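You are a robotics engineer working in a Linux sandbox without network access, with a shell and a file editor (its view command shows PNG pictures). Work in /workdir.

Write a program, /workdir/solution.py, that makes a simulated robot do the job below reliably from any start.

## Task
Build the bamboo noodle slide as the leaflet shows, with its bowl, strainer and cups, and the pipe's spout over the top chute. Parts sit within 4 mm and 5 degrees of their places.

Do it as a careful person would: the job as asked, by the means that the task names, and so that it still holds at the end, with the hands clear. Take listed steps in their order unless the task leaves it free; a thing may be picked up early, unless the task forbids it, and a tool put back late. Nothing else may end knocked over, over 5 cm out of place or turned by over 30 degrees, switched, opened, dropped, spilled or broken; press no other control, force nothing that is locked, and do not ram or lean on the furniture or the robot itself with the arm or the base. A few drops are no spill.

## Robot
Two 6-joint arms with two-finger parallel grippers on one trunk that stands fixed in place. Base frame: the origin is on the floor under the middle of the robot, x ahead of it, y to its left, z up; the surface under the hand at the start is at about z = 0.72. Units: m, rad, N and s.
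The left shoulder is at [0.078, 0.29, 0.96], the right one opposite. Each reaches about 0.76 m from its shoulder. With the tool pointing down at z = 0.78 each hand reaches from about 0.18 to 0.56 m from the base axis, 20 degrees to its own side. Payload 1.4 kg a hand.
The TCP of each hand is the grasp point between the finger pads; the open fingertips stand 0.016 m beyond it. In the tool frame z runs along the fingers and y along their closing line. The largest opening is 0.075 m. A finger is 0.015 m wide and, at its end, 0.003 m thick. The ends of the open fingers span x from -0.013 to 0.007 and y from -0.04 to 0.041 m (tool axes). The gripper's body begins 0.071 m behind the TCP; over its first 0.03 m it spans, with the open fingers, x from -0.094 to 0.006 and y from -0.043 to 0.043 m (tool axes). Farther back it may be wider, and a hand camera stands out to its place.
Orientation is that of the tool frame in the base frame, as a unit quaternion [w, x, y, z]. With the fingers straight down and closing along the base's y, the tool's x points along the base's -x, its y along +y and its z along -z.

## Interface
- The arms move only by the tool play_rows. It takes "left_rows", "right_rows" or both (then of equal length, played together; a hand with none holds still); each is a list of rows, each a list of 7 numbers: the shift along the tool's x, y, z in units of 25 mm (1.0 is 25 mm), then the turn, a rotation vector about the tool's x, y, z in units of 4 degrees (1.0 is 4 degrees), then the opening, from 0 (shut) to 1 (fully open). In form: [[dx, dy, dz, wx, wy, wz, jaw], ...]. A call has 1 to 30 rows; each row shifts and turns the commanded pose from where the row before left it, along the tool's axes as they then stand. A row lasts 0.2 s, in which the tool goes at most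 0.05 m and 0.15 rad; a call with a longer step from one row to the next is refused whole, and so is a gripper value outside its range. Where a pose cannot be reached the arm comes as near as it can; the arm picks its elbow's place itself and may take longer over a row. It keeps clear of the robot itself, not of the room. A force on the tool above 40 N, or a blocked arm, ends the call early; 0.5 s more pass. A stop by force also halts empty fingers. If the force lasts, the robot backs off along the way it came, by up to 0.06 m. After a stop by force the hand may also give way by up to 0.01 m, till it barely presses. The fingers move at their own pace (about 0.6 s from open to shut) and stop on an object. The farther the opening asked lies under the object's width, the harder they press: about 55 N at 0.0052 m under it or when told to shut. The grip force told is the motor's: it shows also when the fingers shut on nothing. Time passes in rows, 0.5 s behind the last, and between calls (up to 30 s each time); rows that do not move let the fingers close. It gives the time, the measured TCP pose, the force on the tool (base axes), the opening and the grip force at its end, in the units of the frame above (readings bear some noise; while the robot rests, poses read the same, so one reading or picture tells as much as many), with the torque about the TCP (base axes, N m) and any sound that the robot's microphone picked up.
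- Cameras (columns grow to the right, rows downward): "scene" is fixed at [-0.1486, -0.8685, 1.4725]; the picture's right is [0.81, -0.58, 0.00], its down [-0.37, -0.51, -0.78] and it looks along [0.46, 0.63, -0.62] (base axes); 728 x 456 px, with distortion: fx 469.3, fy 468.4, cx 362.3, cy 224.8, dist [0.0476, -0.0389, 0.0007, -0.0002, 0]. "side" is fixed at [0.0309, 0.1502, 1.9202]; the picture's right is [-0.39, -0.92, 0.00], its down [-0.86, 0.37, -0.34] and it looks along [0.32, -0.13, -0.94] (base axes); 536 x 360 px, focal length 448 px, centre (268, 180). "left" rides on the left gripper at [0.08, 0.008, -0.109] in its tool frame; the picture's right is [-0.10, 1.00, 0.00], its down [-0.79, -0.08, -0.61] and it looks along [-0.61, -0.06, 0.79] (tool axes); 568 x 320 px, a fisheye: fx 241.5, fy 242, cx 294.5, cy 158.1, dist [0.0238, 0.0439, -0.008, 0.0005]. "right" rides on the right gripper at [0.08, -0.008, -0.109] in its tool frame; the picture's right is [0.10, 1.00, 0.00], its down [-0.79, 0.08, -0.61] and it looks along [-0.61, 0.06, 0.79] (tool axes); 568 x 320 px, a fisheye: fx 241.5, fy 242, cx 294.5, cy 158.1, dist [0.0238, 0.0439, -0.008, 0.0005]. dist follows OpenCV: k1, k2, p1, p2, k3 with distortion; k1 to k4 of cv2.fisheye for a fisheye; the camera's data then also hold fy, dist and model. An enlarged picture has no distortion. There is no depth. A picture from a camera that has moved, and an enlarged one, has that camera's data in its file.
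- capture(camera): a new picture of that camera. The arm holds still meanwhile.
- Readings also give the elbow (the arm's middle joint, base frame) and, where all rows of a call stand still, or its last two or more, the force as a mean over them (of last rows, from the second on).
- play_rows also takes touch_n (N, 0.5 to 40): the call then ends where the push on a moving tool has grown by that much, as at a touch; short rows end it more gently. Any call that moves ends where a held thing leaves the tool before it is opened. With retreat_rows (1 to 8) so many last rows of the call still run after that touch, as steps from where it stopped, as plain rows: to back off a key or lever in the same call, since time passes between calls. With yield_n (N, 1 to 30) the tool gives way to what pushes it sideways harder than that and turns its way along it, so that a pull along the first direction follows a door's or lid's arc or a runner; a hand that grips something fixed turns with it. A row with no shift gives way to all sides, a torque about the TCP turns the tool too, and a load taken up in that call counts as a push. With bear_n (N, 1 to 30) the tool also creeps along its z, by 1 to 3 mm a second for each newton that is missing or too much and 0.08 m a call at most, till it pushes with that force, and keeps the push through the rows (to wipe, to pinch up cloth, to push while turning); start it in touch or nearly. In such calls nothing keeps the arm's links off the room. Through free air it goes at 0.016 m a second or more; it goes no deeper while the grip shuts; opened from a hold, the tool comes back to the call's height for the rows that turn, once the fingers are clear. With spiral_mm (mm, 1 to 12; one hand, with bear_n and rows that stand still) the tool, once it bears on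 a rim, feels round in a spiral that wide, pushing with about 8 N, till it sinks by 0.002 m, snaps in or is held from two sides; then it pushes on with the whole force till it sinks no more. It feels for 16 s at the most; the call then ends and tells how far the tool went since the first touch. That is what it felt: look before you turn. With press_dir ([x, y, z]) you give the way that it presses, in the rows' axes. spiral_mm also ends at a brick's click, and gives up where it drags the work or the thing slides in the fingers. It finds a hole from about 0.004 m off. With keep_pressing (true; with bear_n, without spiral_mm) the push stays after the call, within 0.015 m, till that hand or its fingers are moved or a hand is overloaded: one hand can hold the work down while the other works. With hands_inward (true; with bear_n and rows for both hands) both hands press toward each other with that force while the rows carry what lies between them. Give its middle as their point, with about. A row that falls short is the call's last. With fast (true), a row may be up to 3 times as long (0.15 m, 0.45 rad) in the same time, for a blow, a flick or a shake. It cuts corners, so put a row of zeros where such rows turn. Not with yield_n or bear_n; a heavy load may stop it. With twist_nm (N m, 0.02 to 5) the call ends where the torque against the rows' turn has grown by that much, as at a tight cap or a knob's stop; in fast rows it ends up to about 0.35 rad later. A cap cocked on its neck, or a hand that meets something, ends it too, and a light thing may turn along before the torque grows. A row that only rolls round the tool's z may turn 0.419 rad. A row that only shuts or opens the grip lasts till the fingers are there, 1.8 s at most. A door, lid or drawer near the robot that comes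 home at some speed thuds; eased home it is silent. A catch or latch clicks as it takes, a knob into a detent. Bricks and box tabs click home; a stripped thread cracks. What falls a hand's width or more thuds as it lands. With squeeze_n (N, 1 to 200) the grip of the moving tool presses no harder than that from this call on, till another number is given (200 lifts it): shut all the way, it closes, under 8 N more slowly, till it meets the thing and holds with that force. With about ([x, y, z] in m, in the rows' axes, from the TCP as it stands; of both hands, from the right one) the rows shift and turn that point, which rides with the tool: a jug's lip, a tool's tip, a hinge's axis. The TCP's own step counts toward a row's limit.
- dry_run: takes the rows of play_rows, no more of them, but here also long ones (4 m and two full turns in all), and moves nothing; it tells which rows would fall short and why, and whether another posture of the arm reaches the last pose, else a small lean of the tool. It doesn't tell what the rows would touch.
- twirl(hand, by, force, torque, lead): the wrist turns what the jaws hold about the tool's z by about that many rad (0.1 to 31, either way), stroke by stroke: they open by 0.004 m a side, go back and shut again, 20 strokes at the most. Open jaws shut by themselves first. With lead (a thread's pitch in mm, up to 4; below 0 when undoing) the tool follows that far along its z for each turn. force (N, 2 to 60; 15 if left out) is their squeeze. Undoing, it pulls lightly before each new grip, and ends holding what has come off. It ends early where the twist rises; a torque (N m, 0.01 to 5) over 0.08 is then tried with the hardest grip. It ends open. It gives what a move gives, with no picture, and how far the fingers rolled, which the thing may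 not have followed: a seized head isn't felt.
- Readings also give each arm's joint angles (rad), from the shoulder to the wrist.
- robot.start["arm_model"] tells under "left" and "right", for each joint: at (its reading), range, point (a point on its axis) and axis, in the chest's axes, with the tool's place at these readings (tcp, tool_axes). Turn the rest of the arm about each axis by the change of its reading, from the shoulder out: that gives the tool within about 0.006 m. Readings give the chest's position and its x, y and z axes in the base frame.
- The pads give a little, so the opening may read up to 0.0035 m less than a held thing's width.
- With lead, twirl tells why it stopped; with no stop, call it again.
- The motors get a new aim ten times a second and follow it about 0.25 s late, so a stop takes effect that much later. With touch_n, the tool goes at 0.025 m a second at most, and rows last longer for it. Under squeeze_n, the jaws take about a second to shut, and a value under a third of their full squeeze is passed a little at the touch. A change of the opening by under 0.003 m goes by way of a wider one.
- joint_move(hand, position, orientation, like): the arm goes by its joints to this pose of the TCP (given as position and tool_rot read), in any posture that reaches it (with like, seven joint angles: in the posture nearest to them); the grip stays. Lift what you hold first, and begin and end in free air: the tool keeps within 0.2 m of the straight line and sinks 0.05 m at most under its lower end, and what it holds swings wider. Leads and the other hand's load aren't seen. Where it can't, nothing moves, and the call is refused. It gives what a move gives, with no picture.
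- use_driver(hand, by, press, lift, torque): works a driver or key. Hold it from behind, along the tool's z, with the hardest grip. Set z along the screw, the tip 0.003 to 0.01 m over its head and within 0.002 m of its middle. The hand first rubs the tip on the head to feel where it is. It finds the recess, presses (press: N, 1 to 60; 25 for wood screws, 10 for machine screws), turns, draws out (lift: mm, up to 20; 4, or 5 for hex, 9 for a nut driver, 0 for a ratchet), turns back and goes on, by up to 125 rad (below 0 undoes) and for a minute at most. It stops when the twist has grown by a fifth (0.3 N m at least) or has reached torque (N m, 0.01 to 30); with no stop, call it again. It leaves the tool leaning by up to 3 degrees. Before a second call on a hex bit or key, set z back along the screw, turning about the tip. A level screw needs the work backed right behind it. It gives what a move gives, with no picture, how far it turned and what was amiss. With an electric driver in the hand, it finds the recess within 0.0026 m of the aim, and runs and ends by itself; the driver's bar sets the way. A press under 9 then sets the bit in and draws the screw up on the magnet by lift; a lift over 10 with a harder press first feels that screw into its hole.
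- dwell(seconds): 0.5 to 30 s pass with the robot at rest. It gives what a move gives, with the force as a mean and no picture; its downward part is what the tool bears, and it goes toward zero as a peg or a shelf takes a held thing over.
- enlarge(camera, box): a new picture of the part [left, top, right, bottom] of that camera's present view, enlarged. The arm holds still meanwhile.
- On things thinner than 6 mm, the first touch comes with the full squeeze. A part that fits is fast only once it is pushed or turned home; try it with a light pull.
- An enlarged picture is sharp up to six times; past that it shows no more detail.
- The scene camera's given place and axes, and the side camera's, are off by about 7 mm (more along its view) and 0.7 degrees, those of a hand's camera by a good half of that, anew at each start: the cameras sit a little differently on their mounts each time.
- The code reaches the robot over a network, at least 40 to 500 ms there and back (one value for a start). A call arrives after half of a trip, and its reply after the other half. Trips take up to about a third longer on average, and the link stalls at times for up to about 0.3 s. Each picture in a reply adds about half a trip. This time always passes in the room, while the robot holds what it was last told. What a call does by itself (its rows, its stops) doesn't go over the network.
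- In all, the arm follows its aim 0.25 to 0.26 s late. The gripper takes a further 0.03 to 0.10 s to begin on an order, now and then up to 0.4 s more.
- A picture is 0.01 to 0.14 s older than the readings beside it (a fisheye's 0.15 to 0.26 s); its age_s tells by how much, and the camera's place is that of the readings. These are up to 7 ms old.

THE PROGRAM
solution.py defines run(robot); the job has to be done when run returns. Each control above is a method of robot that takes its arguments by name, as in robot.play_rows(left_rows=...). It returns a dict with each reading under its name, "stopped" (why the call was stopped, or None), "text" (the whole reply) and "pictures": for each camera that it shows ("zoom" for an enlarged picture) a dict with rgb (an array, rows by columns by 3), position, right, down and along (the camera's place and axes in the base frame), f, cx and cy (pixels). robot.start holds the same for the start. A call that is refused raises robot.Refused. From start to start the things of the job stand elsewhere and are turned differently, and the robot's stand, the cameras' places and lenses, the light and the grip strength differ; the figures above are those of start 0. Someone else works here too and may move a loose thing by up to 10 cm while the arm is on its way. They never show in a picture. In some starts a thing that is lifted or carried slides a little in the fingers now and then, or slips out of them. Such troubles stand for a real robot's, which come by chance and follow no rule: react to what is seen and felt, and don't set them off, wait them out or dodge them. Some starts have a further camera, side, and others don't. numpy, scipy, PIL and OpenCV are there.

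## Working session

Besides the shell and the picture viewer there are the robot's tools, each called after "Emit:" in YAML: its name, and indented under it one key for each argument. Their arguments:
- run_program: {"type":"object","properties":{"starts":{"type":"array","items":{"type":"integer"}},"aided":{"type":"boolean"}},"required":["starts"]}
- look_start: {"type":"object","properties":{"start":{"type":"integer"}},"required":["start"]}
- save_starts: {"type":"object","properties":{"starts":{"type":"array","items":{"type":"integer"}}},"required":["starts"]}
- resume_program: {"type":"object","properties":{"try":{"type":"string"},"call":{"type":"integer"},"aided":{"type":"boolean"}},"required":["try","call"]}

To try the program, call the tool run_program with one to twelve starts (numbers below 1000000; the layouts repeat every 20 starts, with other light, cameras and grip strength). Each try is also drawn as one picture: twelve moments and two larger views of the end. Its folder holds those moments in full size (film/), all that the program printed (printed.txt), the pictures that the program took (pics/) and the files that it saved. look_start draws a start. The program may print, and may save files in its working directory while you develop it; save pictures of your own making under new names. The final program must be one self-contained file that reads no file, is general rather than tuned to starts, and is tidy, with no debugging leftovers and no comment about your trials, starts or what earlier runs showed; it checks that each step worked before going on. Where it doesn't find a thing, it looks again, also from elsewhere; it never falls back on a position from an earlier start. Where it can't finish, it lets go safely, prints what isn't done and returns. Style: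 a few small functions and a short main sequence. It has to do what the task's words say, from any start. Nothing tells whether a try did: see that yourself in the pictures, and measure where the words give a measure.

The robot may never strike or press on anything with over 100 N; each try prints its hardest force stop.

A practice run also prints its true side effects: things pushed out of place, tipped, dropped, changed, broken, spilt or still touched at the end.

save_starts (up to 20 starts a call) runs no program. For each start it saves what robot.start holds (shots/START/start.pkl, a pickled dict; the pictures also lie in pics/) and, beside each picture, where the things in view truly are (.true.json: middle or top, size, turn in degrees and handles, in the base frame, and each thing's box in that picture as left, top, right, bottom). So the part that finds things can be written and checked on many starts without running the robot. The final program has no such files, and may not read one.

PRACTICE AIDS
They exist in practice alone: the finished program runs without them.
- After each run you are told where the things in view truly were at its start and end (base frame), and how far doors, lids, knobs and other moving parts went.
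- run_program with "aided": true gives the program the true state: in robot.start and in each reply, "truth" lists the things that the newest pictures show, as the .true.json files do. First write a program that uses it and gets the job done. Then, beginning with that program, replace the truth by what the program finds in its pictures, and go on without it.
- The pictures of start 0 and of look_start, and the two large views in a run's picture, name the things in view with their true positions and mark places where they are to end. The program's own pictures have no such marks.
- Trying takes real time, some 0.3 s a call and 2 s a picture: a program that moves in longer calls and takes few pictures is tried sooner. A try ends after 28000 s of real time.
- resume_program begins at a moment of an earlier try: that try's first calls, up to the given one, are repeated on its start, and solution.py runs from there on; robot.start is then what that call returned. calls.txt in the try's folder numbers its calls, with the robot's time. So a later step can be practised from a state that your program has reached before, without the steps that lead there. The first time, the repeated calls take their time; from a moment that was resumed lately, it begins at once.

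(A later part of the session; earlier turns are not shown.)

```bash
cd /workdir; wc -l src/*; cat src/p1_geom.py src/p2_mesh.py src/p3_shapes.py
```

```text
  111 src/p1_geom.py
   60 src/p2_mesh.py
  160 src/p3_shapes.py
  192 src/p4_view.py
   71 src/p5_belief.py
  191 src/p6_arm.py
   88 src/p7_bench.py
  102 src/p8_route.py
  223 src/p9_find.py
  104 src/pa_survey.py
  174 src/pb_plan.py
  220 src/pc_hand.py
  147 src/pd_job.py
 1843 total
"""Builds the bamboo noodle slide in the order that its leaflet shows.

Every part has a model. Pictures are matched against the models' edges, which gives the places
of the parts, the true place of each camera, and how a part sits in the hand.
"""
import collections
import contextlib
import functools
import itertools

import cv2
import numpy as np
from scipy.linalg import block_diag
from scipy.ndimage import binary_dilation, binary_opening
from scipy.spatial import Delaunay, cKDTree
from scipy.spatial.transform import Rotation

# ---------------------------------------------------------------- frames

X, Y, Z = np.eye(3)
inv, norm = np.linalg.inv, np.linalg.norm


def shift(x=0.0, y=0.0, z=0.0):
    T = np.zeros(np.broadcast(x, y, z).shape + (4, 4)) + np.eye(4)
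    T[..., 0, 3], T[..., 1, 3], T[..., 2, 3] = x, y, z
    return T


def turn(axis, angle):
    """Frames turned about the x (0), y (1) or z (2) axis."""
    angle = np.asarray(angle, float)
    T = np.zeros(angle.shape + (4, 4))
    i, j = (axis + 1) % 3, (axis + 2) % 3
    T[..., 3, 3] = T[..., axis, axis] = 1
    T[..., i, i] = T[..., j, j] = np.cos(angle)
    T[..., j, i] = np.sin(angle)
    T[..., i, j] = -np.sin(angle)
    return T


def frame(six):
    """Frames, each of a shift and a rotation vector."""
    six = np.array(six, float)
    T = np.zeros(six.shape[:-1] + (4, 4))
    T[..., :3, :3] = Rotation.from_rotvec(six[..., 3:]).as_matrix()
    T[..., :3, 3], T[..., 3, 3] = six[..., :3], 1
    return T


def unframe(T):
    return np.concatenate([T[..., :3, 3], Rotation.from_matrix(T[..., :3, :3]).as_rotvec()], -1)


def apply(T, points):
    return np.asarray(points) @ np.swapaxes(T[..., :3, :3], -1, -2) + (T[:3, 3] if T.ndim == 2 else T[..., None, :3, 3])


def unit(v):
    return v / np.maximum(norm(v, axis=-1, keepdims=True), 1e-12)


def yaw_of(T):
    return np.arctan2(T[1, 0] - T[0, 1], T[0, 0] + T[1, 1])


def wrap(angle):
    return (angle + np.pi) % (2 * np.pi) - np.pi


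# ---------------------------------------------------------------- the arms' kinematics

SIDE = {"left": 1.0, "right": -1.0}
JOINT_LOW = np.array([-2.583, -1.536, 0.035, -1.536, 0.035, -2.059])
JOINT_HIGH = np.array([3.019, 2.059, 3.054, 1.536, 3.107, 2.059])


def links(hand, q):
    """Frames of the six links; the last is the tool's."""
    q, s = np.asarray(q, float), -SIDE[hand]
    a = shift(0.06, -0.3 * s, 0.96) @ turn(2, s * q[..., 0])
    b = a @ shift(0.02) @ turn(1, q[..., 1])
    c = b @ shift(z=0.264) @ turn(1, q[..., 2])
    d = c @ shift(-0.06, 0, 0.245) @ turn(1, q[..., 3])
    e = d @ shift(z=0.074) @ turn(0, s * (q[..., 4] - np.pi / 2))
    return a, b, c, d, e, e @ turn(2, s * q[..., 5]) @ shift(0.044, 0, 0.1663)


def forward(hand, q):
    return links(hand, q)[-1]


def inverse(hand, T):
    """Joint angles for tool frames; NaN where the arm is too short."""
    s, R = -SIDE[hand], T[..., :3, :3]
    wrist = T[..., :3, 3] - 0.044 * R[..., 0] - 0.1663 * R[..., 2] - [0.06, -0.3 * s, 0.96]
    swing = np.arctan2(wrist[..., 1], wrist[..., 0])
    M = turn(2, -swing)[..., :3, :3] @ R
    pitch = np.arctan2(M[..., 0, 2], M[..., 2, 2]) % (2 * np.pi)
    r = np.hypot(wrist[..., 0], wrist[..., 1]) - 0.02 - 0.074 * np.sin(pitch)
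    z = wrist[..., 2] - 0.074 * np.cos(pitch)
    upper, fore = 0.264, np.hypot(0.06, 0.245)
    with np.errstate(invalid="ignore"):
        bend = np.arccos((r * r + z * z - upper ** 2 - fore ** 2) / (2 * upper * fore))
    shoulder = np.arctan2(r, z) - np.arctan2(fore * np.sin(bend), upper + fore * np.cos(bend))
    elbow = bend + np.arctan2(0.06, 0.245)
    return np.stack([s * swing, shoulder, elbow, pitch - shoulder - elbow,
                     np.pi / 2 - s * np.arcsin(np.clip(M[..., 1, 2], -1, 1)),
                     s * np.arctan2(M[..., 1, 0], M[..., 1, 1])], -1)


# ---------------------------------------------------------------- meshes

class Mesh:
    """Quads with a colour each. Flat ones lie under everything else and are drawn first."""

    def __init__(self, grids):
        """grids: (points[rows, columns, 3], a colour for each strip between rows, flat)."""
        quads = [np.stack([g[:-1, :-1], g[:-1, 1:], g[1:, 1:], g[1:, :-1]], 2).reshape(-1, 4, 3) for g, _, _ in grids]
        self.grids, self.quads = grids, np.concatenate(quads)
        self.colour = np.concatenate([np.repeat(np.array(c, float), g.shape[1] - 1, 0) for g, c, _ in grids])
        self.flat = np.concatenate([np.full(len(q), flat) for q, (_, _, flat) in zip(quads, grids)])
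        self.normal = unit(np.cross(self.quads[:, 2] - self.quads[:, 0], self.quads[:, 3] - self.quads[:, 1]))
        self.centre = self.quads.mean(1)
        self._find_edges()

    def _find_edges(self):
        ends = np.stack([self.quads, np.roll(self.quads, -1, 1)], 2).reshape(-1, 2, 3)
        faces = {}
        for k in np.flatnonzero(norm(ends[:, 0] - ends[:, 1], axis=1) > 1e-6):
            faces.setdefault(tuple(np.round(ends[k].sum(0) * 2e5 + 0.123).astype(int)), []).append(k)
        pairs = np.array([(v[0], v[-1]) for v in faces.values()])
        self.edge_index, self.edges, self.sides = pairs[:, 0], ends[pairs[:, 0]], pairs // 4
        a, b = self.sides.T
        self.marked = ((a == b) | ((self.normal[a] * self.normal[b]).sum(1) < 0.8)
                       | (self.colour[a] != self.colour[b]).any(1))

    @functools.cache
    def cloud(self, spacing):
        """Points on the surface, about that far apart."""
        u, v = np.mgrid[0:1:6j, 0:1:6j].reshape(2, -1)
        points = (np.c_[(1 - u) * (1 - v), u * (1 - v), u * v, (1 - u) * v] @ self.quads).reshape(-1, 3)
        return points[np.unique(np.round(points / spacing), axis=0, return_index=True)[1]]


def lathe(profile, at=np.eye(4), sides=24, flat=False):
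    """A turned shape. profile: (radius mm, height mm, colour up to the next point), solid on its left."""
    rows, colours = [], []
    for (r0, z0, colour), (r1, z1, _) in zip(profile, profile[1:]):
        pieces = int(np.hypot(r1 - r0, z1 - z0) / 14) + 1
        rows += list(np.linspace((r0, z0), (r1, z1), pieces, endpoint=False))
        colours += [colour] * pieces
    r, z = np.array(rows + [profile[-1][:2]]).T[:, :, None] / 1000
    angle = np.linspace(0, 2 * np.pi, sides + 1)
    return [(apply(at, np.stack([r * np.cos(angle), r * np.sin(angle), z + 0 * angle], -1)), colours, flat)]


def sheet(corners, colour, step, flat):
    """A quad, its corners counter-clockwise as seen from outside, cut into small ones."""
    a, b, c, d = np.array(corners, float)
    columns, rows = (int(norm(e - a) / step + 1e-6) + 2 for e in (b, d))
    return [(np.linspace(np.linspace(a, b, columns), np.linspace(d, c, columns), rows), [colour] * (rows - 1), flat)]


def stack(levels, colour, step=0.0207, flat=False):
    """The solid through rectangles, each given as (z, x from, x to, y from, y to) in mm, from below."""
    rings = [np.array([(a, c, z), (b, c, z), (b, d, z), (a, d, z)]) / 1000 for z, a, b, c, d in levels]
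    walls = [[low[i - 1], low[i], high[i], high[i - 1]] for low, high in zip(rings, rings[1:]) for i in range(4)]
    return sum((sheet(face, colour, step, flat) for face in walls + [rings[-1], rings[0][::-1]]), [])


# ---------------------------------------------------------------- the kit (its measures are in mm)

TABLE = 0.72
GREY, WHITE, BLACK = (190, 190, 190), (195, 195, 195), (60, 60, 60)
WOOD, PALE, CREAM, BROWN, WICKER = (135, 98, 80), (205, 183, 150), (265, 245, 205), (115, 83, 66), (110, 92, 62)
GREEN, NODE, PITH, GLAZE = (122, 145, 82), (65, 88, 48), (190, 177, 136), (76, 90, 122)
BANDS = {"red": (162, 64, 58), "yellow": (200, 160, 57), "blue": (57, 75, 138), "pipe": (185, 182, 180)}
LENGTHS = {"red": 44, "yellow": 94, "blue": 144, "pipe": 236}
DECKS = {"base": (400, 216, 19), "holder": (104, 220, 14)}
# Of two sockets, the first is under the closed end of their chute.
SOCKETS = {"red": [(-76.3, -54), (53.7, -54)], "yellow": [(97.8, 65.1), (-13.6, -1.7)],
           "blue": [(-109.1, 75.7), (20.9, 75.7)], "pipe": [(-175.9, 75.7)]}
RINGS = {"cup": [(-165, -72.1), (-165, -2.1)], "bowl": [(142.4, -51)]}
HOLDER_SOCKETS = [(x, y) for x in (-29, 29) for y in (-87, -29, 29, 87)][:-1]
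CHUTE_FEET = (-85, 45)
CHUTE_AXIS = shift(z=0.0465) @ turn(1, np.radians(5))
STRAINER_SEAT = 0.016
# Height, then back and front edge, then inner and outer face, in the tool's frame.
FINGER = np.array([(-58, -94, 5, 4, 25), (-46, -92, 4, 4, 25), (-28, -50, 4, 3, 17.8),
                   (-12, -33, 4.8, 1.5, 9.5), (4, -15.6, 5.9, 0, 4.8), (16, -4.4, 6.2, 0, 2.7)])


def dim(colour, share):
    return tuple(share * c for c in colour)


def spot(xy, z=0.0):
    return shift(xy[0] / 1000, xy[1] / 1000, z / 1000)


def ring(xy, outer, inner, foot, top, colour):
    return lathe([(outer, foot, colour), (outer, top, colour), (inner, top, dim(colour, 0.75)), (inner, foot, None)], spot(xy))


def base_shape():
    grids = stack([(2, -200, 200, -108, 108), (17, -200, 200, -108, 108), (19, -198, 198, -106, 106)], WOOD, flat=True)
    for kind, colour in BANDS.items():
        for xy in SOCKETS[kind]:
            grids += lathe([(18, 19, colour), (18, 35, colour), (13.9, 35, colour), (12.4, 33.5, dim(colour, 0.5)),
                            (12.4, 19, dim(WOOD, 0.3)), (0, 19, None)], spot(xy))
    for kind, outer in (("cup", 27.1), ("bowl", 38.1)):
        for xy in RINGS[kind]:
            grids += ring(xy, outer, outer - 4.7, 19, 24, PALE)
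    return grids


def holder_shape():
    deck = stack([(0, -52, 52, -110, 110), (14, -52, 52, -110, 110)], dim(PALE, 0.8), flat=True)
    return sum((ring(xy, 18, 13.5, 14, 28, dim(PALE, 0.9)) for xy in HOLDER_SOCKETS), deck)


def cane_shape(kind):
    top = LENGTHS[kind]
    profile = [(0, 0, GREEN), (10.4, 0, GREEN), (12, 3.5, GREEN), (12, 22, BANDS[kind]), (12, 36, GREEN)]
    for z in range(70, top - 10, 55):
        profile += [(12, z - 2, NODE), (12, z + 2, GREEN)]
    if kind != "pipe":
        return lathe(profile + [(12, top, GREEN), (6, top, CREAM), (6, top + 9, CREAM), (4, top + 11.5, CREAM), (0, top + 11.5, None)])
    return lathe(profile + [(12, top, GREEN), (0, top, None)]) + spout_shape()


def spout_shape():
    return lathe([(6.6, 9, CREAM), (6.6, 57.7, CREAM), (0, 57.7, None)], shift(z=0.2235) @ turn(1, np.radians(99)), 16)


def cup_shape():
    return lathe([(0, 0, WHITE), (21.2, 0, WHITE), (24.7, 36, BANDS["blue"]), (25.2, 42, WHITE), (26, 50, dim(WHITE, 1.1)),
                  (22.9, 50, dim(WHITE, 0.67)), (18.1, 5, dim(WHITE, 0.4)), (0, 5, None)], sides=32)


def bowl_shape():
    return lathe([(0, 0, GLAZE), (32.5, 0, GLAZE), (32.5, 7, GLAZE), (41, 9, GLAZE), (49, 42, GLAZE),
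                  (46, 42, (155, 166, 176)), (28.5, 4.5, (140, 148, 156)), (0, 4.5, None)], sides=32)


def strainer_shape():
    return lathe([(0, 0, WICKER), (28.6, 0, WICKER), (36.4, 12, WICKER), (43.2, 26, PALE), (50, 26, PALE), (50, 34, dim(CREAM, 0.92)),
                  (39.6, 34, dim(PALE, 0.8)), (39.6, 26.5, WICKER), (32.4, 14, WICKER), (26.6, 3, WICKER), (0, 3, None)], sides=32)


def chute_shape():
    """A sloping half pipe on two feet, closed at its upper end."""
    angle, rim = np.linspace(0, np.pi, 13), dim(CREAM, 0.92)

    def arc(radius, x, depth=1):
        return apply(CHUTE_AXIS, np.c_[x + 0 * angle, -radius * np.cos(angle), -depth * radius * np.sin(angle)] / 1000)

    xs = np.r_[np.linspace(-125, -10.8, 9), np.linspace(-9.2, 125, 10)]
    outer, inner = np.array([arc(23, x) for x in xs]), np.array([arc(19, max(x, -120.4)) for x in xs])
    skin = [*outer, *inner[::-1], arc(19, -120.4, 0), arc(23, -125, 0), outer[0]]
    grids = [(np.array(skin), [GREEN] * 8 + [NODE] + [GREEN] * 9 + [rim] + [PITH] * 18 + [dim(PITH, 0.9), rim, rim], False),
             (np.array([outer[:, 0], inner[:, 0]]), [rim], False), (np.array([inner[:, -1], outer[:, -1]]), [rim], False)]
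    for x in CHUTE_FEET:
        grids += lathe([(7, 8, dim(BROWN, 0.4)), (7, 0, BROWN), (15.6, 0, BROWN), (15.6, 26.5 - 0.0875 * x, None)], spot((x, 0)))
    return grids


def leaflet_shape():
    """The sheet as it leans on its stand, with a patch for its title and for each figure."""
    patches = [(-197, 4, 270, 289, dim(GREY, 0.9))]
    for row, column in np.ndindex(3, 4):
        dark = (row, column) in ((0, 2), (0, 3), (2, 0))
        patches.append((100 * column - 193, 100 * column - 107, 88 * row + 16, 88 * row + 58, (130, 112, 95) if dark else (195, 183, 170)))
    grids = stack([(-2, -210, 210, 0, 297), (0, -210, 210, 0, 297)], dim(WHITE, 1.35), 0.025, flat=True)
    for *edges, colour in patches:
        grids += stack([(0, *edges), (0.5, *edges)], colour, 0.05)
    return [(apply(shift(z=0.004) @ turn(0, np.radians(60)), points), *rest) for points, *rest in grids]


SHAPES = {"leaflet": leaflet_shape, "base": base_shape, "holder": holder_shape, "cup": cup_shape, "bowl": bowl_shape, "strainer": strainer_shape,
          "chute": chute_shape, "spout": spout_shape, **{kind: functools.partial(cane_shape, kind) for kind in LENGTHS}}
MESHES = {kind: Mesh(shape()) for kind, shape in SHAPES.items()}
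ROUND = ("cup", "bowl", "strainer", "red", "yellow", "blue")

# ---------------------------------------------------------------- the robot's shape

# Link, the two ends in that link's frame (mm), radius (mm), colour.
LIMBS = [(1, (0, 0, 20), (0, 0, 264), 42, WHITE), (2, (-60, 0, 10), (-60, 0, 245), 38, WHITE),
         (3, (0, 0, 0), (0, 0, 74), 36, BLACK), (3, (0, 0, 74), (-56, 0, 74), 38, BLACK),
         (5, (-44, 0, -170), (-44, 0, -100), 32, BLACK), (5, (-20, 0, -118), (75, 0, -118), 10, BLACK),
         (5, (86, -8, -118), (86, 8, -118), 19, BLACK)]
SLAB = (-0.085, -0.435, 0.80), (0.165, 0.435, 0.862)


def limb_mesh(a, b, radius, colour):
    along = np.subtract(b, a)
    axes = Rotation.align_vectors(along, Z)[0].as_rotvec()
    end, reach = norm(along), 0.7 * radius
    return Mesh(lathe([(0, -reach, colour), (radius, -reach, colour), (radius, end + reach, colour), (0, end + reach, None)],
                      frame([*np.divide(a, 1000), *axes]), 10))


@functools.cache
def hand_mesh(gap_mm):
    """The two fingers at that opening."""
    grids = []
    for side in (1, -1):
        levels = [(z, back, front, *sorted(side * (gap_mm / 2 + np.array(faces)))) for z, back, front, *faces in FINGER]
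        grids += stack(levels, BLACK, 1)
    return Mesh(grids)


@functools.cache
def hand_balls(gap_mm):
    """Balls that fill the fingers and their rack, as rows of x, y, z and radius in the tool's frame."""
    balls = [(x, y, -69, 14) for x in np.linspace(-83, -5, 5) for y in np.linspace(-50, 50, 6)]
    for z in (14, 9, 3, -4, -12, -21, -30, -39, -48):
        back, front, inner, outer = (np.interp(z, FINGER[:, 0], column) for column in FINGER.T[1:])
        radius = max(2.5, (outer - inner) / 2)
        for x in np.linspace(back + radius, front - radius, int((front - back) / (radius + 3.5)) + 1):
            balls += [(x, side * (gap_mm / 2 + inner + radius), z, radius) for side in (1, -1)]
    return np.array(balls) / 1000


LIMB_MESHES = [(limb[0], limb_mesh(*limb[1:])) for limb in LIMBS]
LIMB_MESHES.append((5, Mesh(stack([(-82, -94, 6, -50, 50), (-56, -94, 8, -55, 55)], BLACK, 0.03))))
LIMB_BALLS = [(link, np.linspace((*a, radius), (*b, radius), int(norm(np.subtract(b, a)) / radius) + 2) / 1000)
              for link, a, b, radius, _ in LIMBS]
```

```bash
kill -- -$(cat /tmp/bash_jobs.1000/aa9d50ffcb01/pid); cd /workdir; cat src/p4_view.py src/p5_belief.py src/p6_arm.py
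```

```text
# ---------------------------------------------------------------- pictures

TONES = np.array([[1, -1, 0], [0.5, 0.5, -1], [0.2, 0.2, 0.2]], np.float32)
Solid = collections.namedtuple("Solid", "mesh pose")


def tones(rgb):
    """Two hues and a brightness whose differences depend on neither exposure nor colour cast."""
    return np.log(np.asarray(rgb, np.float32) + 12) @ TONES.T


def camera_frame(picture):
    T = shift(*picture["position"])
    T[:3, :3] = Rotation.from_matrix(np.array([picture[k] for k in ("right", "down", "along")]).T).as_matrix()
    return T


def blurred(image, sigma):
    return cv2.GaussianBlur(np.asarray(image, np.float32), (0, 0), sigma)


def sample(image, pixels):
    flat = np.asarray(pixels, np.float32).reshape(len(pixels), -1, 2)
    found = cv2.remap(image, flat, None, cv2.INTER_LINEAR, borderMode=cv2.BORDER_REPLICATE)
    return found.reshape(pixels.shape[:-1] + found.shape[2:])


class View:
    """A picture, the frame of its camera, and the limbs of the robot that may hide things in it."""

    def __init__(self, picture, pose, blockers=()):
        self.picture, self.pose, self.blockers = picture, pose, list(blockers)
        self.size = np.array(picture["rgb"].shape[1::-1])
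        self.focal = np.array([picture["f"], picture.get("fy", picture["f"])])
        self.middle = np.array([picture["cx"], picture["cy"]])
        self.fisheye = picture.get("model") == "fisheye"
        self.rgb = blurred(picture["rgb"], 0.7)

    def pixels(self, P):
        """Pixels of points given in the camera's frame."""
        k = np.asarray(self.picture.get("dist", np.zeros(5)))
        if self.fisheye:
            r = np.maximum(np.hypot(P[..., :1], P[..., 1:2]), 1e-9)
            angle = np.minimum(np.arctan2(r, P[..., 2:]), 1.7)
            p = P[..., :2] / r * angle * np.polyval([*k[3::-1], 1], angle ** 2)
        else:
            p = P[..., :2] / np.maximum(P[..., 2:], 1e-3)
            if np.any(k):
                r2 = np.minimum(p[..., :1] ** 2 + p[..., 1:] ** 2, 1.2)
                p = p * (np.polyval([k[4], k[1], k[0], 1], r2) + 2 * (p @ k[[3, 2]])[..., None]) + r2 * k[[3, 2]]
        return p * self.focal + self.middle

    def project(self, points):
        return self.pixels(apply(inv(self.pose), points))

    def shows(self, pixels, border=3):
        inside = ((pixels >= border) & (pixels < self.size - 1 - border)).all(-1)
        return inside & (norm((pixels - self.middle) / self.focal, axis=-1) < 1.1) if self.fisheye else inside


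class Sketch:
    """What a view should show of some solids, face by face."""

    def __init__(self, view, solids):
        self.view, self.solids = view, [Solid(s.mesh, s.pose) for s in [*solids, *view.blockers]]
        self.frames = [inv(view.pose) @ s.pose for s in self.solids]
        meshes = [s.mesh for s in self.solids]
        quads = np.concatenate([apply(T, m.quads) for T, m in zip(self.frames, meshes)])
        self.normal = np.concatenate([m.normal @ T[:3, :3].T for T, m in zip(self.frames, meshes)])
        light = 0.8 + 0.2 * self.normal @ view.pose[2, :3]
        self.colour = np.vstack([np.concatenate([m.colour for m in meshes]) * light[:, None], GREY])
        self.owner = np.r_[np.repeat(np.arange(len(meshes)), [len(m.quads) for m in meshes]), -1]
        centre, corners = quads.mean(1), view.pixels(quads)
        self.offset = (centre * self.normal).sum(1)
        self.front = self.offset < 0
        shown = np.flatnonzero(self.front & (quads[..., 2] > 0.015).all(1)
                               & (corners.max(1) > 0).all(1) & (corners.min(1) < view.size).all(1))
        self.flat = np.r_[np.concatenate([m.flat for m in meshes]), True]
        depth = norm(centre, axis=1) + 10 * self.flat[:-1]
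        corners = np.round(np.clip(corners, -3e4, 3e4) * 8).astype(np.int32)
        self.faces = np.full(view.size[::-1], -1, np.int32)
        for face in shown[np.argsort(-depth[shown])]:
            cv2.fillConvexPoly(self.faces, corners[face], int(face), 8, 3)

    def face_at(self, pixels):
        u, v = np.moveaxis(np.clip(np.round(pixels), 0, self.view.size - 1).astype(int), -1, 0)
        return self.faces[v, u]

    def clear_to(self, seen, face):
        """Whether these faces leave those points (in the camera's frame) in sight."""
        behind = self.offset[face] - (self.normal[face] * seen).sum(-1)
        return (face < 0) | (behind < 0.0015 + 2.2 * norm(seen, axis=-1) / self.view.focal[0])

    def edges(self, index, most=300):
        """Points on a solid's visible edges, the edges' normals in the picture, and the step in tone across."""
        view, mesh, T = self.view, self.solids[index].mesh, self.frames[index]
        a, b = self.front[self.owner[:-1] == index][mesh.sides].T
        ends = mesh.edges[(a != b) | (a & mesh.marked)]
        ends = ends[(apply(T, ends)[..., 2] > 0.015).all(1)]
        along = np.diff(view.pixels(apply(T, ends)), axis=1)[:, 0]
        lengths = np.minimum(norm(along, axis=1), 300)
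        marks = np.arange(1.5, lengths.sum() - 1, 3)
        k = np.searchsorted(np.cumsum(lengths), marks)
        points = ends[k, 1] + ((np.cumsum(lengths)[k] - marks) / lengths[k])[:, None] * (ends[k, 0] - ends[k, 1])
        seen, normals = apply(T, points), unit(along[k]) @ [[0, 1], [-1, 0]]
        pixels = view.pixels(seen)
        before, on, after = faces = np.array([self.face_at(pixels + d * normals) for d in (-1.6, 0, 1.6)])
        step = tones(self.colour[after]) - tones(self.colour[before])
        good = np.flatnonzero(view.shows(pixels) & ((self.owner[before] == index) | (self.owner[after] == index))
                              & self.clear_to(seen, faces).all(0) & (norm(step, axis=1) > 0.06))
        good = good[np.linspace(0, len(good) - 1, min(most, len(good))).astype(int)]
        return points[good], normals[good], step[good]


def likeness(found, expected):
    """How well steps in tone match the expected ones: 0 to 1."""
    size = norm(expected, axis=-1)
    along = np.maximum((found * expected).sum(-1) / size, 0)
    return along ** 3 / (((found * found).sum(-1) + 1e-6) * (along + 0.3 * size + 0.02))


def match_edges(view, pixels, normals, steps, reach):
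    """The offset of the best matching edge near each point, and how well it matches."""
    stride = max(0.5, reach / 12)
    offsets = np.arange(-np.ceil(reach / stride) - 1, np.ceil(reach / stride) + 2) * stride
    line = pixels[:, None] + offsets[:, None] * normals[:, None]
    ahead, behind = (sample(view.rgb, line + s * max(1.3, stride) * normals[:, None]) for s in (1, -1))
    like = likeness(tones(ahead) - tones(behind), steps[:, None])
    sharp = np.where(like > 0.02, norm(ahead - behind, axis=-1), 0)
    before, here, after = sharp[:, :-2], sharp[:, 1:-1], sharp[:, 2:]
    merit = like[:, 1:-1] * ((here >= before) & (here > after))
    best = np.arange(len(merit)), (merit * np.exp(-(offsets[1:-1] / reach) ** 2)).argmax(1)
    fine = 0.5 * (before - after)[best] / np.minimum((before + after - 2 * here)[best], -1e-9)
    return offsets[1:-1][best[1]] + np.clip(fine, -0.5, 0.5) * stride, merit[best]


class Outline:
    """A solid's edges in one view, to be laid on the picture's by a small change of the solid's frame T."""

    def __init__(self, view, T, spread, points, normals, steps):
        self.view, self.T, self.spread = view, T, spread
        self.points, self.normals, self.steps = points, normals, steps
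        self.per_mm = view.focal[0] / norm(T[:3, 3]) / 1000

    def pixels(self, change, every=1):
        return self.view.pixels(apply(self.T @ frame(change), self.points[::every]))

    def slopes(self, change):
        pixels = self.pixels(change + np.eye(7, 6, -1) * 1e-5)
        return pixels[0], (pixels[1:] - pixels[0]) / 1e-5

    def slide(self):
        """Tries all likely shifts across the picture. Gives the best change, and how far edges may still be off."""
        slopes = self.slopes(np.zeros(6))[1]
        moves = slopes.mean(1)
        scatter = moves.T @ self.spread @ moves + 0.5 * np.eye(2)
        gain = self.spread @ moves @ inv(scatter)
        stride = max(1.3, 0.3 * np.sqrt(np.linalg.eigvalsh(scatter)[1]))
        grid = np.mgrid[-12:13, -12:13].reshape(2, -1).T * stride
        odds = (grid @ inv(scatter) * grid).sum(1)
        changes, every = grid[odds < 13] @ gain.T, len(self.points) // 120 + 1
        image, pixels = tones(blurred(self.view.rgb, 0.5 * stride)), self.pixels(changes, every)
        across = stride * self.normals[::every]
        like = likeness(sample(image, pixels + across) - sample(image, pixels - across), self.steps[::every])
        slopes = (slopes * self.normals).sum(-1)
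        left = (slopes * ((self.spread - gain @ moves.T @ self.spread) @ slopes)).sum(0).mean()
        return changes[(like.mean(1) * (1 - odds[odds < 13] / 90)).argmax()], min(2 * np.sqrt(left) + stride, 24)

    def fit(self):
        """Gives the share of edges found, the frame's change, and the picture's evidence as normal equations."""
        change, reach = self.slide()
        last = max(1.6, 0.8 * self.per_mm)
        for reach in np.geomspace(max(reach, 1.5 * last), last, 5 + int(reach > 3 * last) * 2):
            pixels, slopes = self.slopes(change)
            slopes = (slopes * self.normals).sum(-1)
            offsets, merit = match_edges(self.view, pixels, self.normals, self.steps, reach)
            offsets, trust = offsets + change @ slopes, np.minimum(merit / 0.4, 1) ** 2
            trust = trust * min(1, 40 / (trust.sum() + 1e-9)) / (0.5 + 0.2 * self.per_mm) ** 2
            for _ in range(4):
                weighted = slopes * trust / (1 + (3 * (offsets - change @ slopes) / reach) ** 2)
                H, h = weighted @ slopes.T, weighted @ offsets
                change = np.linalg.solve(np.eye(6) + self.spread @ H, self.spread @ h)
        found = np.mean(np.minimum(merit / 0.25, 1) * (np.abs(offsets - change @ slopes) < 0.6 * last))
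        soften = inv(np.eye(6) + H @ self.model_error())
        return found, change, soften @ H, soften @ h

    def model_error(self):
        """What no number of edge points can beat, since the model is a little off."""
        share, ray = 0.0003 / norm(self.points.std(0)), inv(self.T)[:3, 3]
        return block_diag(0.00015 ** 2 * np.eye(3) + np.outer(ray, ray) * share ** 2, (0.6 * share) ** 2 * np.eye(3))


# ---------------------------------------------------------------- what is known, and how well

def spread_of(across, up, tilt, yaw):
    """Standard deviations of a frame, from mm and degrees."""
    return np.r_[np.array([across, across, up]) / 1000, np.radians([tilt, tilt, yaw])]


class Belief:
    """One Kalman filter over all that is unsure: the arms' errors, the cameras and the things."""

    def __init__(self):
        self.x, self.P = np.zeros(0), np.zeros((0, 0))

    def add(self, spread):
        self.x, self.P = np.r_[self.x, np.zeros(6)], block_diag(self.P, np.diag(np.square(spread)))
        return slice(len(self.x) - 6, len(self.x))

    def loosen(self, slot, spread, keep=1.0):
        self.x[slot] *= keep
        self.P[slot] *= keep
        self.P[:, slot] *= keep
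        self.P[slot, slot] += np.diag(np.square(spread))

    @contextlib.contextmanager
    def supposing(self):
        """What is learnt within is forgotten afterwards."""
        before = self.x.copy(), self.P.copy()
        yield
        self.x, self.P = before

    def between(self, a, b, point=np.zeros(3)):
        """The frame of b, moved to one of its points, as seen from a; and its slopes by the state."""
        states = self.x + np.eye(len(self.x) + 1, len(self.x), -1) * 1e-5
        T = inv(a.at(states)) @ b.at(states) @ shift(*point)
        return T[0], unframe(inv(T[0]) @ T[1:]).T / 1e-5

    def absorb(self, J, H, h):
        gain = self.P @ J.T @ inv(np.eye(6) + H @ J @ self.P @ J.T)
        self.x = self.x + gain @ h
        self.P = self.P - gain @ H @ J @ self.P
        self.P = (self.P + self.P.T) / 2


class Thing:
    """A camera or a part, whose frame is estimated: at rest in the room, or riding on a carrier (an arm's tool or the base)."""

    def __init__(self, belief, kind, pose=None, spread=None, carrier=None):
        self.belief, self.kind, self.mesh = belief, kind, MESHES.get(kind)
        self.slot, self.lost, self.anchor, self.carrier = belief.add(np.zeros(6)), pose is None, None, None
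        if pose is not None:
            self.put(pose, spread, carrier)

    def put(self, pose, spread, carrier=None):
        """The spread is about the tool's point if an arm carries the thing, and else about the thing's own origin."""
        local = inv(carrier.pose) @ pose if carrier else pose
        self.carrier, self.anchor = carrier, np.eye(4) if isinstance(carrier, Arm) else shift(*local[:3, 3])
        self.offset = inv(self.anchor) @ local
        self.belief.loosen(self.slot, spread, keep=0)

    def loosen(self, spread):
        self.belief.loosen(self.slot, spread)

    def at(self, x):
        local = self.anchor @ frame(x[..., self.slot]) @ self.offset
        return self.carrier.at(x) @ local if self.carrier else local

    @property
    def pose(self):
        return self.at(self.belief.x)


# ---------------------------------------------------------------- the arms

ROW_UNITS = np.repeat([0.025, np.radians(4)], 3)
FULL_GAP = 0.075
# The arm's weights, as link, place on it and kg; and those of the parts.
MASSES = [(1, (0, 0, 0.13), 0.9), (2, (-0.05, 0, 0.12), 0.9), (3, (0, 0, 0.05), 0.45), (4, (0, 0, 0), 0.35), (5, (-0.03, 0, -0.1), 0.9)]
PAYLOADS = collections.defaultdict(lambda: 0.06, bowl=0.12, strainer=0.02)
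# A joint gives way by this much for each N m that its motor does not know of.
SOFTNESS = np.array([12.5, 12.5, 12.5, 75, 75, 75]) / 1000
# It moves once its command leads it by the first row, and by the second for each N m that it bears.
FRICTION = np.array([[6.7, 4.9, 1.7, 11.5, 11, 11.1], [0, 2.05, 2.6, 5.6, 15.7, 9.7]]) / 1000
# Its link then trails the reading by about this much, give or take some play.
BACKLASH = np.array([3, 1.5, 0.7, 1, 1.3, 2]) / 1000
PLAY = np.array([1.5, 1.5, 2, 4, 3.5, 6]) / 1000
# A joint sticks unless it moves this far.
RUN_UP = np.array([13, 14, 14, 14, 26, 15]) / 1000


class Setback(Exception):
    """A step did not work out; it may be tried again."""


def row_lengths(hand, path):
    """How much of the longest allowed row each step of a path of joint angles takes."""
    frames = forward(hand, path)
    steps = unframe(inv(frames[:-1]) @ frames[1:])
    return np.maximum(norm(steps[:, :3], axis=1) / 0.05, norm(steps[:, 3:], axis=1) / 0.15)


def along(path, lengths, marks):
    ends = np.r_[0, np.cumsum(lengths + 1e-9)]
    return np.stack([np.interp(marks, ends, joint) for joint in np.transpose(path)], -1)


def weight_torques(hand, q, masses):
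    frames = links(hand, q + np.eye(7, 6, -1) * 1e-4)
    energy = sum(9.81 * mass * frames[link][:, 2] @ (*place, 1) for link, place, mass in masses)
    return (energy[0] - energy[1:]) / 1e-4


class Arm:
    """Moves an arm by where its links truly are, which the filter learns from the pictures."""

    def __init__(self, robot, belief, hand):
        self.robot, self.belief, self.hand = robot, belief, hand
        # The part in the hand, the way of holding it, where it came from, and its first frame in the tool's.
        self.held = self.hold = self.origin = self.taken = None
        self.offsets, self.play = belief.add([0.015, 0.025, 0.025, 0.045, 0.035, 0.035]), belief.add(PLAY)
        self.backlash, self.stand = belief.add(0.2 * BACKLASH + 0.001), belief.add(spread_of(10, 6, 0.6, 0.6))
        self.shoulder, self.opening = shift(0.06, 0.3 * SIDE[hand], 0.96), FULL_GAP
        self.sense, self.flank, self.reading = *np.zeros((2, 6)), np.delete(robot.start[hand + "_joint angles"], 2)
        self.read(robot.start)
        self.command = inverse(hand, self.told)
        self.mount = inv(self.told) @ camera_frame(robot.start["pictures"][hand])

    def read(self, reply):
        self.gap, self.force = reply[self.hand + "_finger_gap"], np.array(reply[self.hand + "_contact_force"])
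        self.told = shift(*reply[self.hand + "_position"])
        self.told[:3, :3] = Rotation.from_quat(np.roll(reply[self.hand + "_tool_rot"], -1)).as_matrix()
        self.moved_to(np.delete(reply[self.hand + "_joint angles"], 2))

    def moved_to(self, reading):
        self.flank, self.reading = np.clip(self.flank + (reading - self.reading) / 0.003, -1, 1), reading

    def seen_from(self, camera):
        """Reads the joints off the place told for the hand's camera, which is finer than their own readings."""
        reading = inverse(self.hand, camera @ inv(self.mount))
        if np.isfinite(reading).all():
            self.moved_to(reading)

    def error(self, x, flank):
        """What a link's true angle has beyond its reading."""
        return x[..., self.offsets] + x[..., self.play] - (BACKLASH + x[..., self.backlash]) * flank

    def joints(self, x=None):
        return self.reading + self.error(self.belief.x if x is None else x, self.flank)

    def base(self, x=None):
        return self.shoulder @ frame((self.belief.x if x is None else x)[..., self.stand]) @ inv(self.shoulder)

    def at(self, x):
        return self.base(x) @ forward(self.hand, self.joints(x))

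    @property
    def pose(self):
        return self.at(self.belief.x)

    @property
    def mesh(self):
        return hand_mesh(round(self.gap * 2000) / 2)

    def limbs(self):
        frames = self.base() @ np.array(links(self.hand, self.joints()))
        return [Solid(mesh, frames[link]) for link, mesh in LIMB_MESHES]

    def solve(self, poses):
        return inverse(self.hand, inv(self.base()) @ poses)

    def slack(self, q):
        """How far true joint angles keep from the joints' ends, and from a stretched elbow."""
        q = q - self.belief.x[self.offsets]
        room = (np.minimum(q - JOINT_LOW, JOINT_HIGH - q) - [0, 0, 0.35, 0, 0.3, 0]) * [1, 1, 0.5, 1, 1, 1]
        return np.nan_to_num(room.min(-1), nan=-1)

    def send(self, commands):
        """Plays commanded joint angles, one set a row, in more rows where a step is too long."""
        path = [self.command]
        for command in np.clip(commands, JOINT_LOW + 0.005, JOINT_HIGH - 0.005):
            pieces = int(row_lengths(self.hand, [path[-1], command])[0] / 0.93) + 1
            path += list(np.linspace(path[-1], command, pieces + 1)[1:])
        frames = forward(self.hand, path)
        rows = np.c_[unframe(inv(frames[:-1]) @ frames[1:]) / ROW_UNITS, np.full(len(path) - 1, self.opening / FULL_GAP)]
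        keep = np.exp(-np.ptp(path, axis=0).max() / 0.3) * 0.95
        self.belief.loosen(self.play, PLAY * np.sqrt(1 - keep ** 2), keep)
        for first in range(0, len(rows), 30):
            reply = self.robot.play_rows(**{self.hand + "_rows": rows[first:first + 30].tolist()})
            self.command = path[min(first + 30, len(rows))]
            self.read(reply)
            trouble = reply["stopped"] or next((key for key in reply if "out of reach" in key), None)
            if trouble:
                self.sense = np.zeros(6)
                self.reset(self.reading)
                raise Setback(f"the {self.hand} arm was stopped: {trouble}")

    def reset(self, command):
        """Tells the arm a command outright: rows only add to it, so it drifts, and after a stop it is unknown."""
        self.command, T = command, forward(self.hand, command)
        quaternion = np.roll(Rotation.from_matrix(T[:3, :3]).as_quat(), 1)
        with contextlib.suppress(self.robot.Refused):
            self.read(self.robot.joint_move(hand=self.hand, position=T[:3, 3].tolist(), orientation=quaternion.tolist(),
                                            like=np.insert(command, 2, 0).tolist()))

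    def lead(self, q, sense, press):
        """How far the commands have to be ahead of joints that move in these senses and press the held part down (N)."""
        own, load = weight_torques(self.hand, q, MASSES), 0
        if self.held:
            held = inv(self.pose) @ self.held.pose
            load = weight_torques(self.hand, q, [(5, apply(held, self.held.mesh.centre).mean(0), PAYLOADS[self.held.kind]),
                                                 (5, held[:3, 3], -press / 9.81)])
        return sense * (FRICTION[0] + FRICTION[1] * np.abs(own)) - SOFTNESS * (0.032 * own + load)

    def follow(self, path, idle=None, press=0.0):
        """Takes the links through these true angles, one set a row. Joints that stay, or end idle, rest on their friction."""
        steps, commands, run = np.diff([self.joints(), *path], axis=0), [], np.zeros(6)
        moving = np.abs(steps).sum(0) > 0.004
        for q, step in zip(path, steps):
            self.sense = np.clip(self.sense + step / 0.0015, -1, 1) * moving
            run = run * (run * self.sense > 0) + step
            reading = np.where(moving, q - self.error(self.belief.x, self.sense), self.reading)
            commands.append(reading + self.lead(q, self.sense, press))
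        if idle is not None:
            self.sense[idle] = 0
            commands.append(reading + self.lead(q, self.sense, press))
        self.send(commands)
        self.flank = np.where(np.abs(run) > 0.012, np.sign(run), self.flank)

    def travel(self, corners, pace=0.8):
        """Goes through some sets of joint angles, starting and ending gently."""
        corners = [self.joints(), *corners]
        path = np.concatenate([np.linspace(a, b, 16) for a, b in zip(corners, corners[1:])])
        lengths = np.maximum(row_lengths(self.hand, path), np.abs(np.diff(path, axis=0)).max(1) / 0.15)
        speeds = np.arange(1, 200)
        speeds = next(v for v in (np.minimum(np.minimum(speeds[:n], speeds[:n][::-1] - 0.6) / 4, 1) * pace for n in speeds)
                      if v.sum() >= lengths.sum())
        self.follow(along(path, lengths, np.r_[np.cumsum(speeds) / speeds.sum(), 1] * lengths.sum()))

    def reach(self, poses):
        path = self.solve(poses)
        if self.slack(path).min() < min(-0.03, self.slack(self.joints()) - 0.02):
            raise Setback(f"the {self.hand} arm does not reach there")
        return path

    def straight(self, goal, step):
        """Joint angles along the straight way to a pose, in rows no longer than step that end gently."""
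        way = unframe(inv(self.pose) @ goal)
        rows = int(max(norm(way[:3]), 0.15 * norm(way[3:])) / step) + 1
        return self.reach(self.pose @ frame(np.r_[np.arange(1, rows), rows - 0.4, rows - 0.1, rows][:, None] / rows * way))

    def glide(self, goal, step=0.006):
        self.follow(self.straight(goal, step))

    def run_up(self, goal, side):
        """Comes to rest at a pose nearby in free air, from that side, with the joints that go on from there about to move."""
        end, start = self.reach(np.array([goal, shift(*0.01 * side) @ goal]))
        way = np.where(start < end - 0.0014, -1, 1) * np.maximum(np.abs(start - end), RUN_UP)
        first = self.straight(self.base() @ forward(self.hand, end + way), 0.012)
        self.follow([*first, *(end + np.outer([0.8, 0.6, 0.42, 0.26, 0.13, 0.04, 0], way))], np.abs(start - end) < 0.0014)

    def grip(self, opening):
        self.opening = float(np.clip(opening, 0, FULL_GAP))
        self.send([self.command])
```

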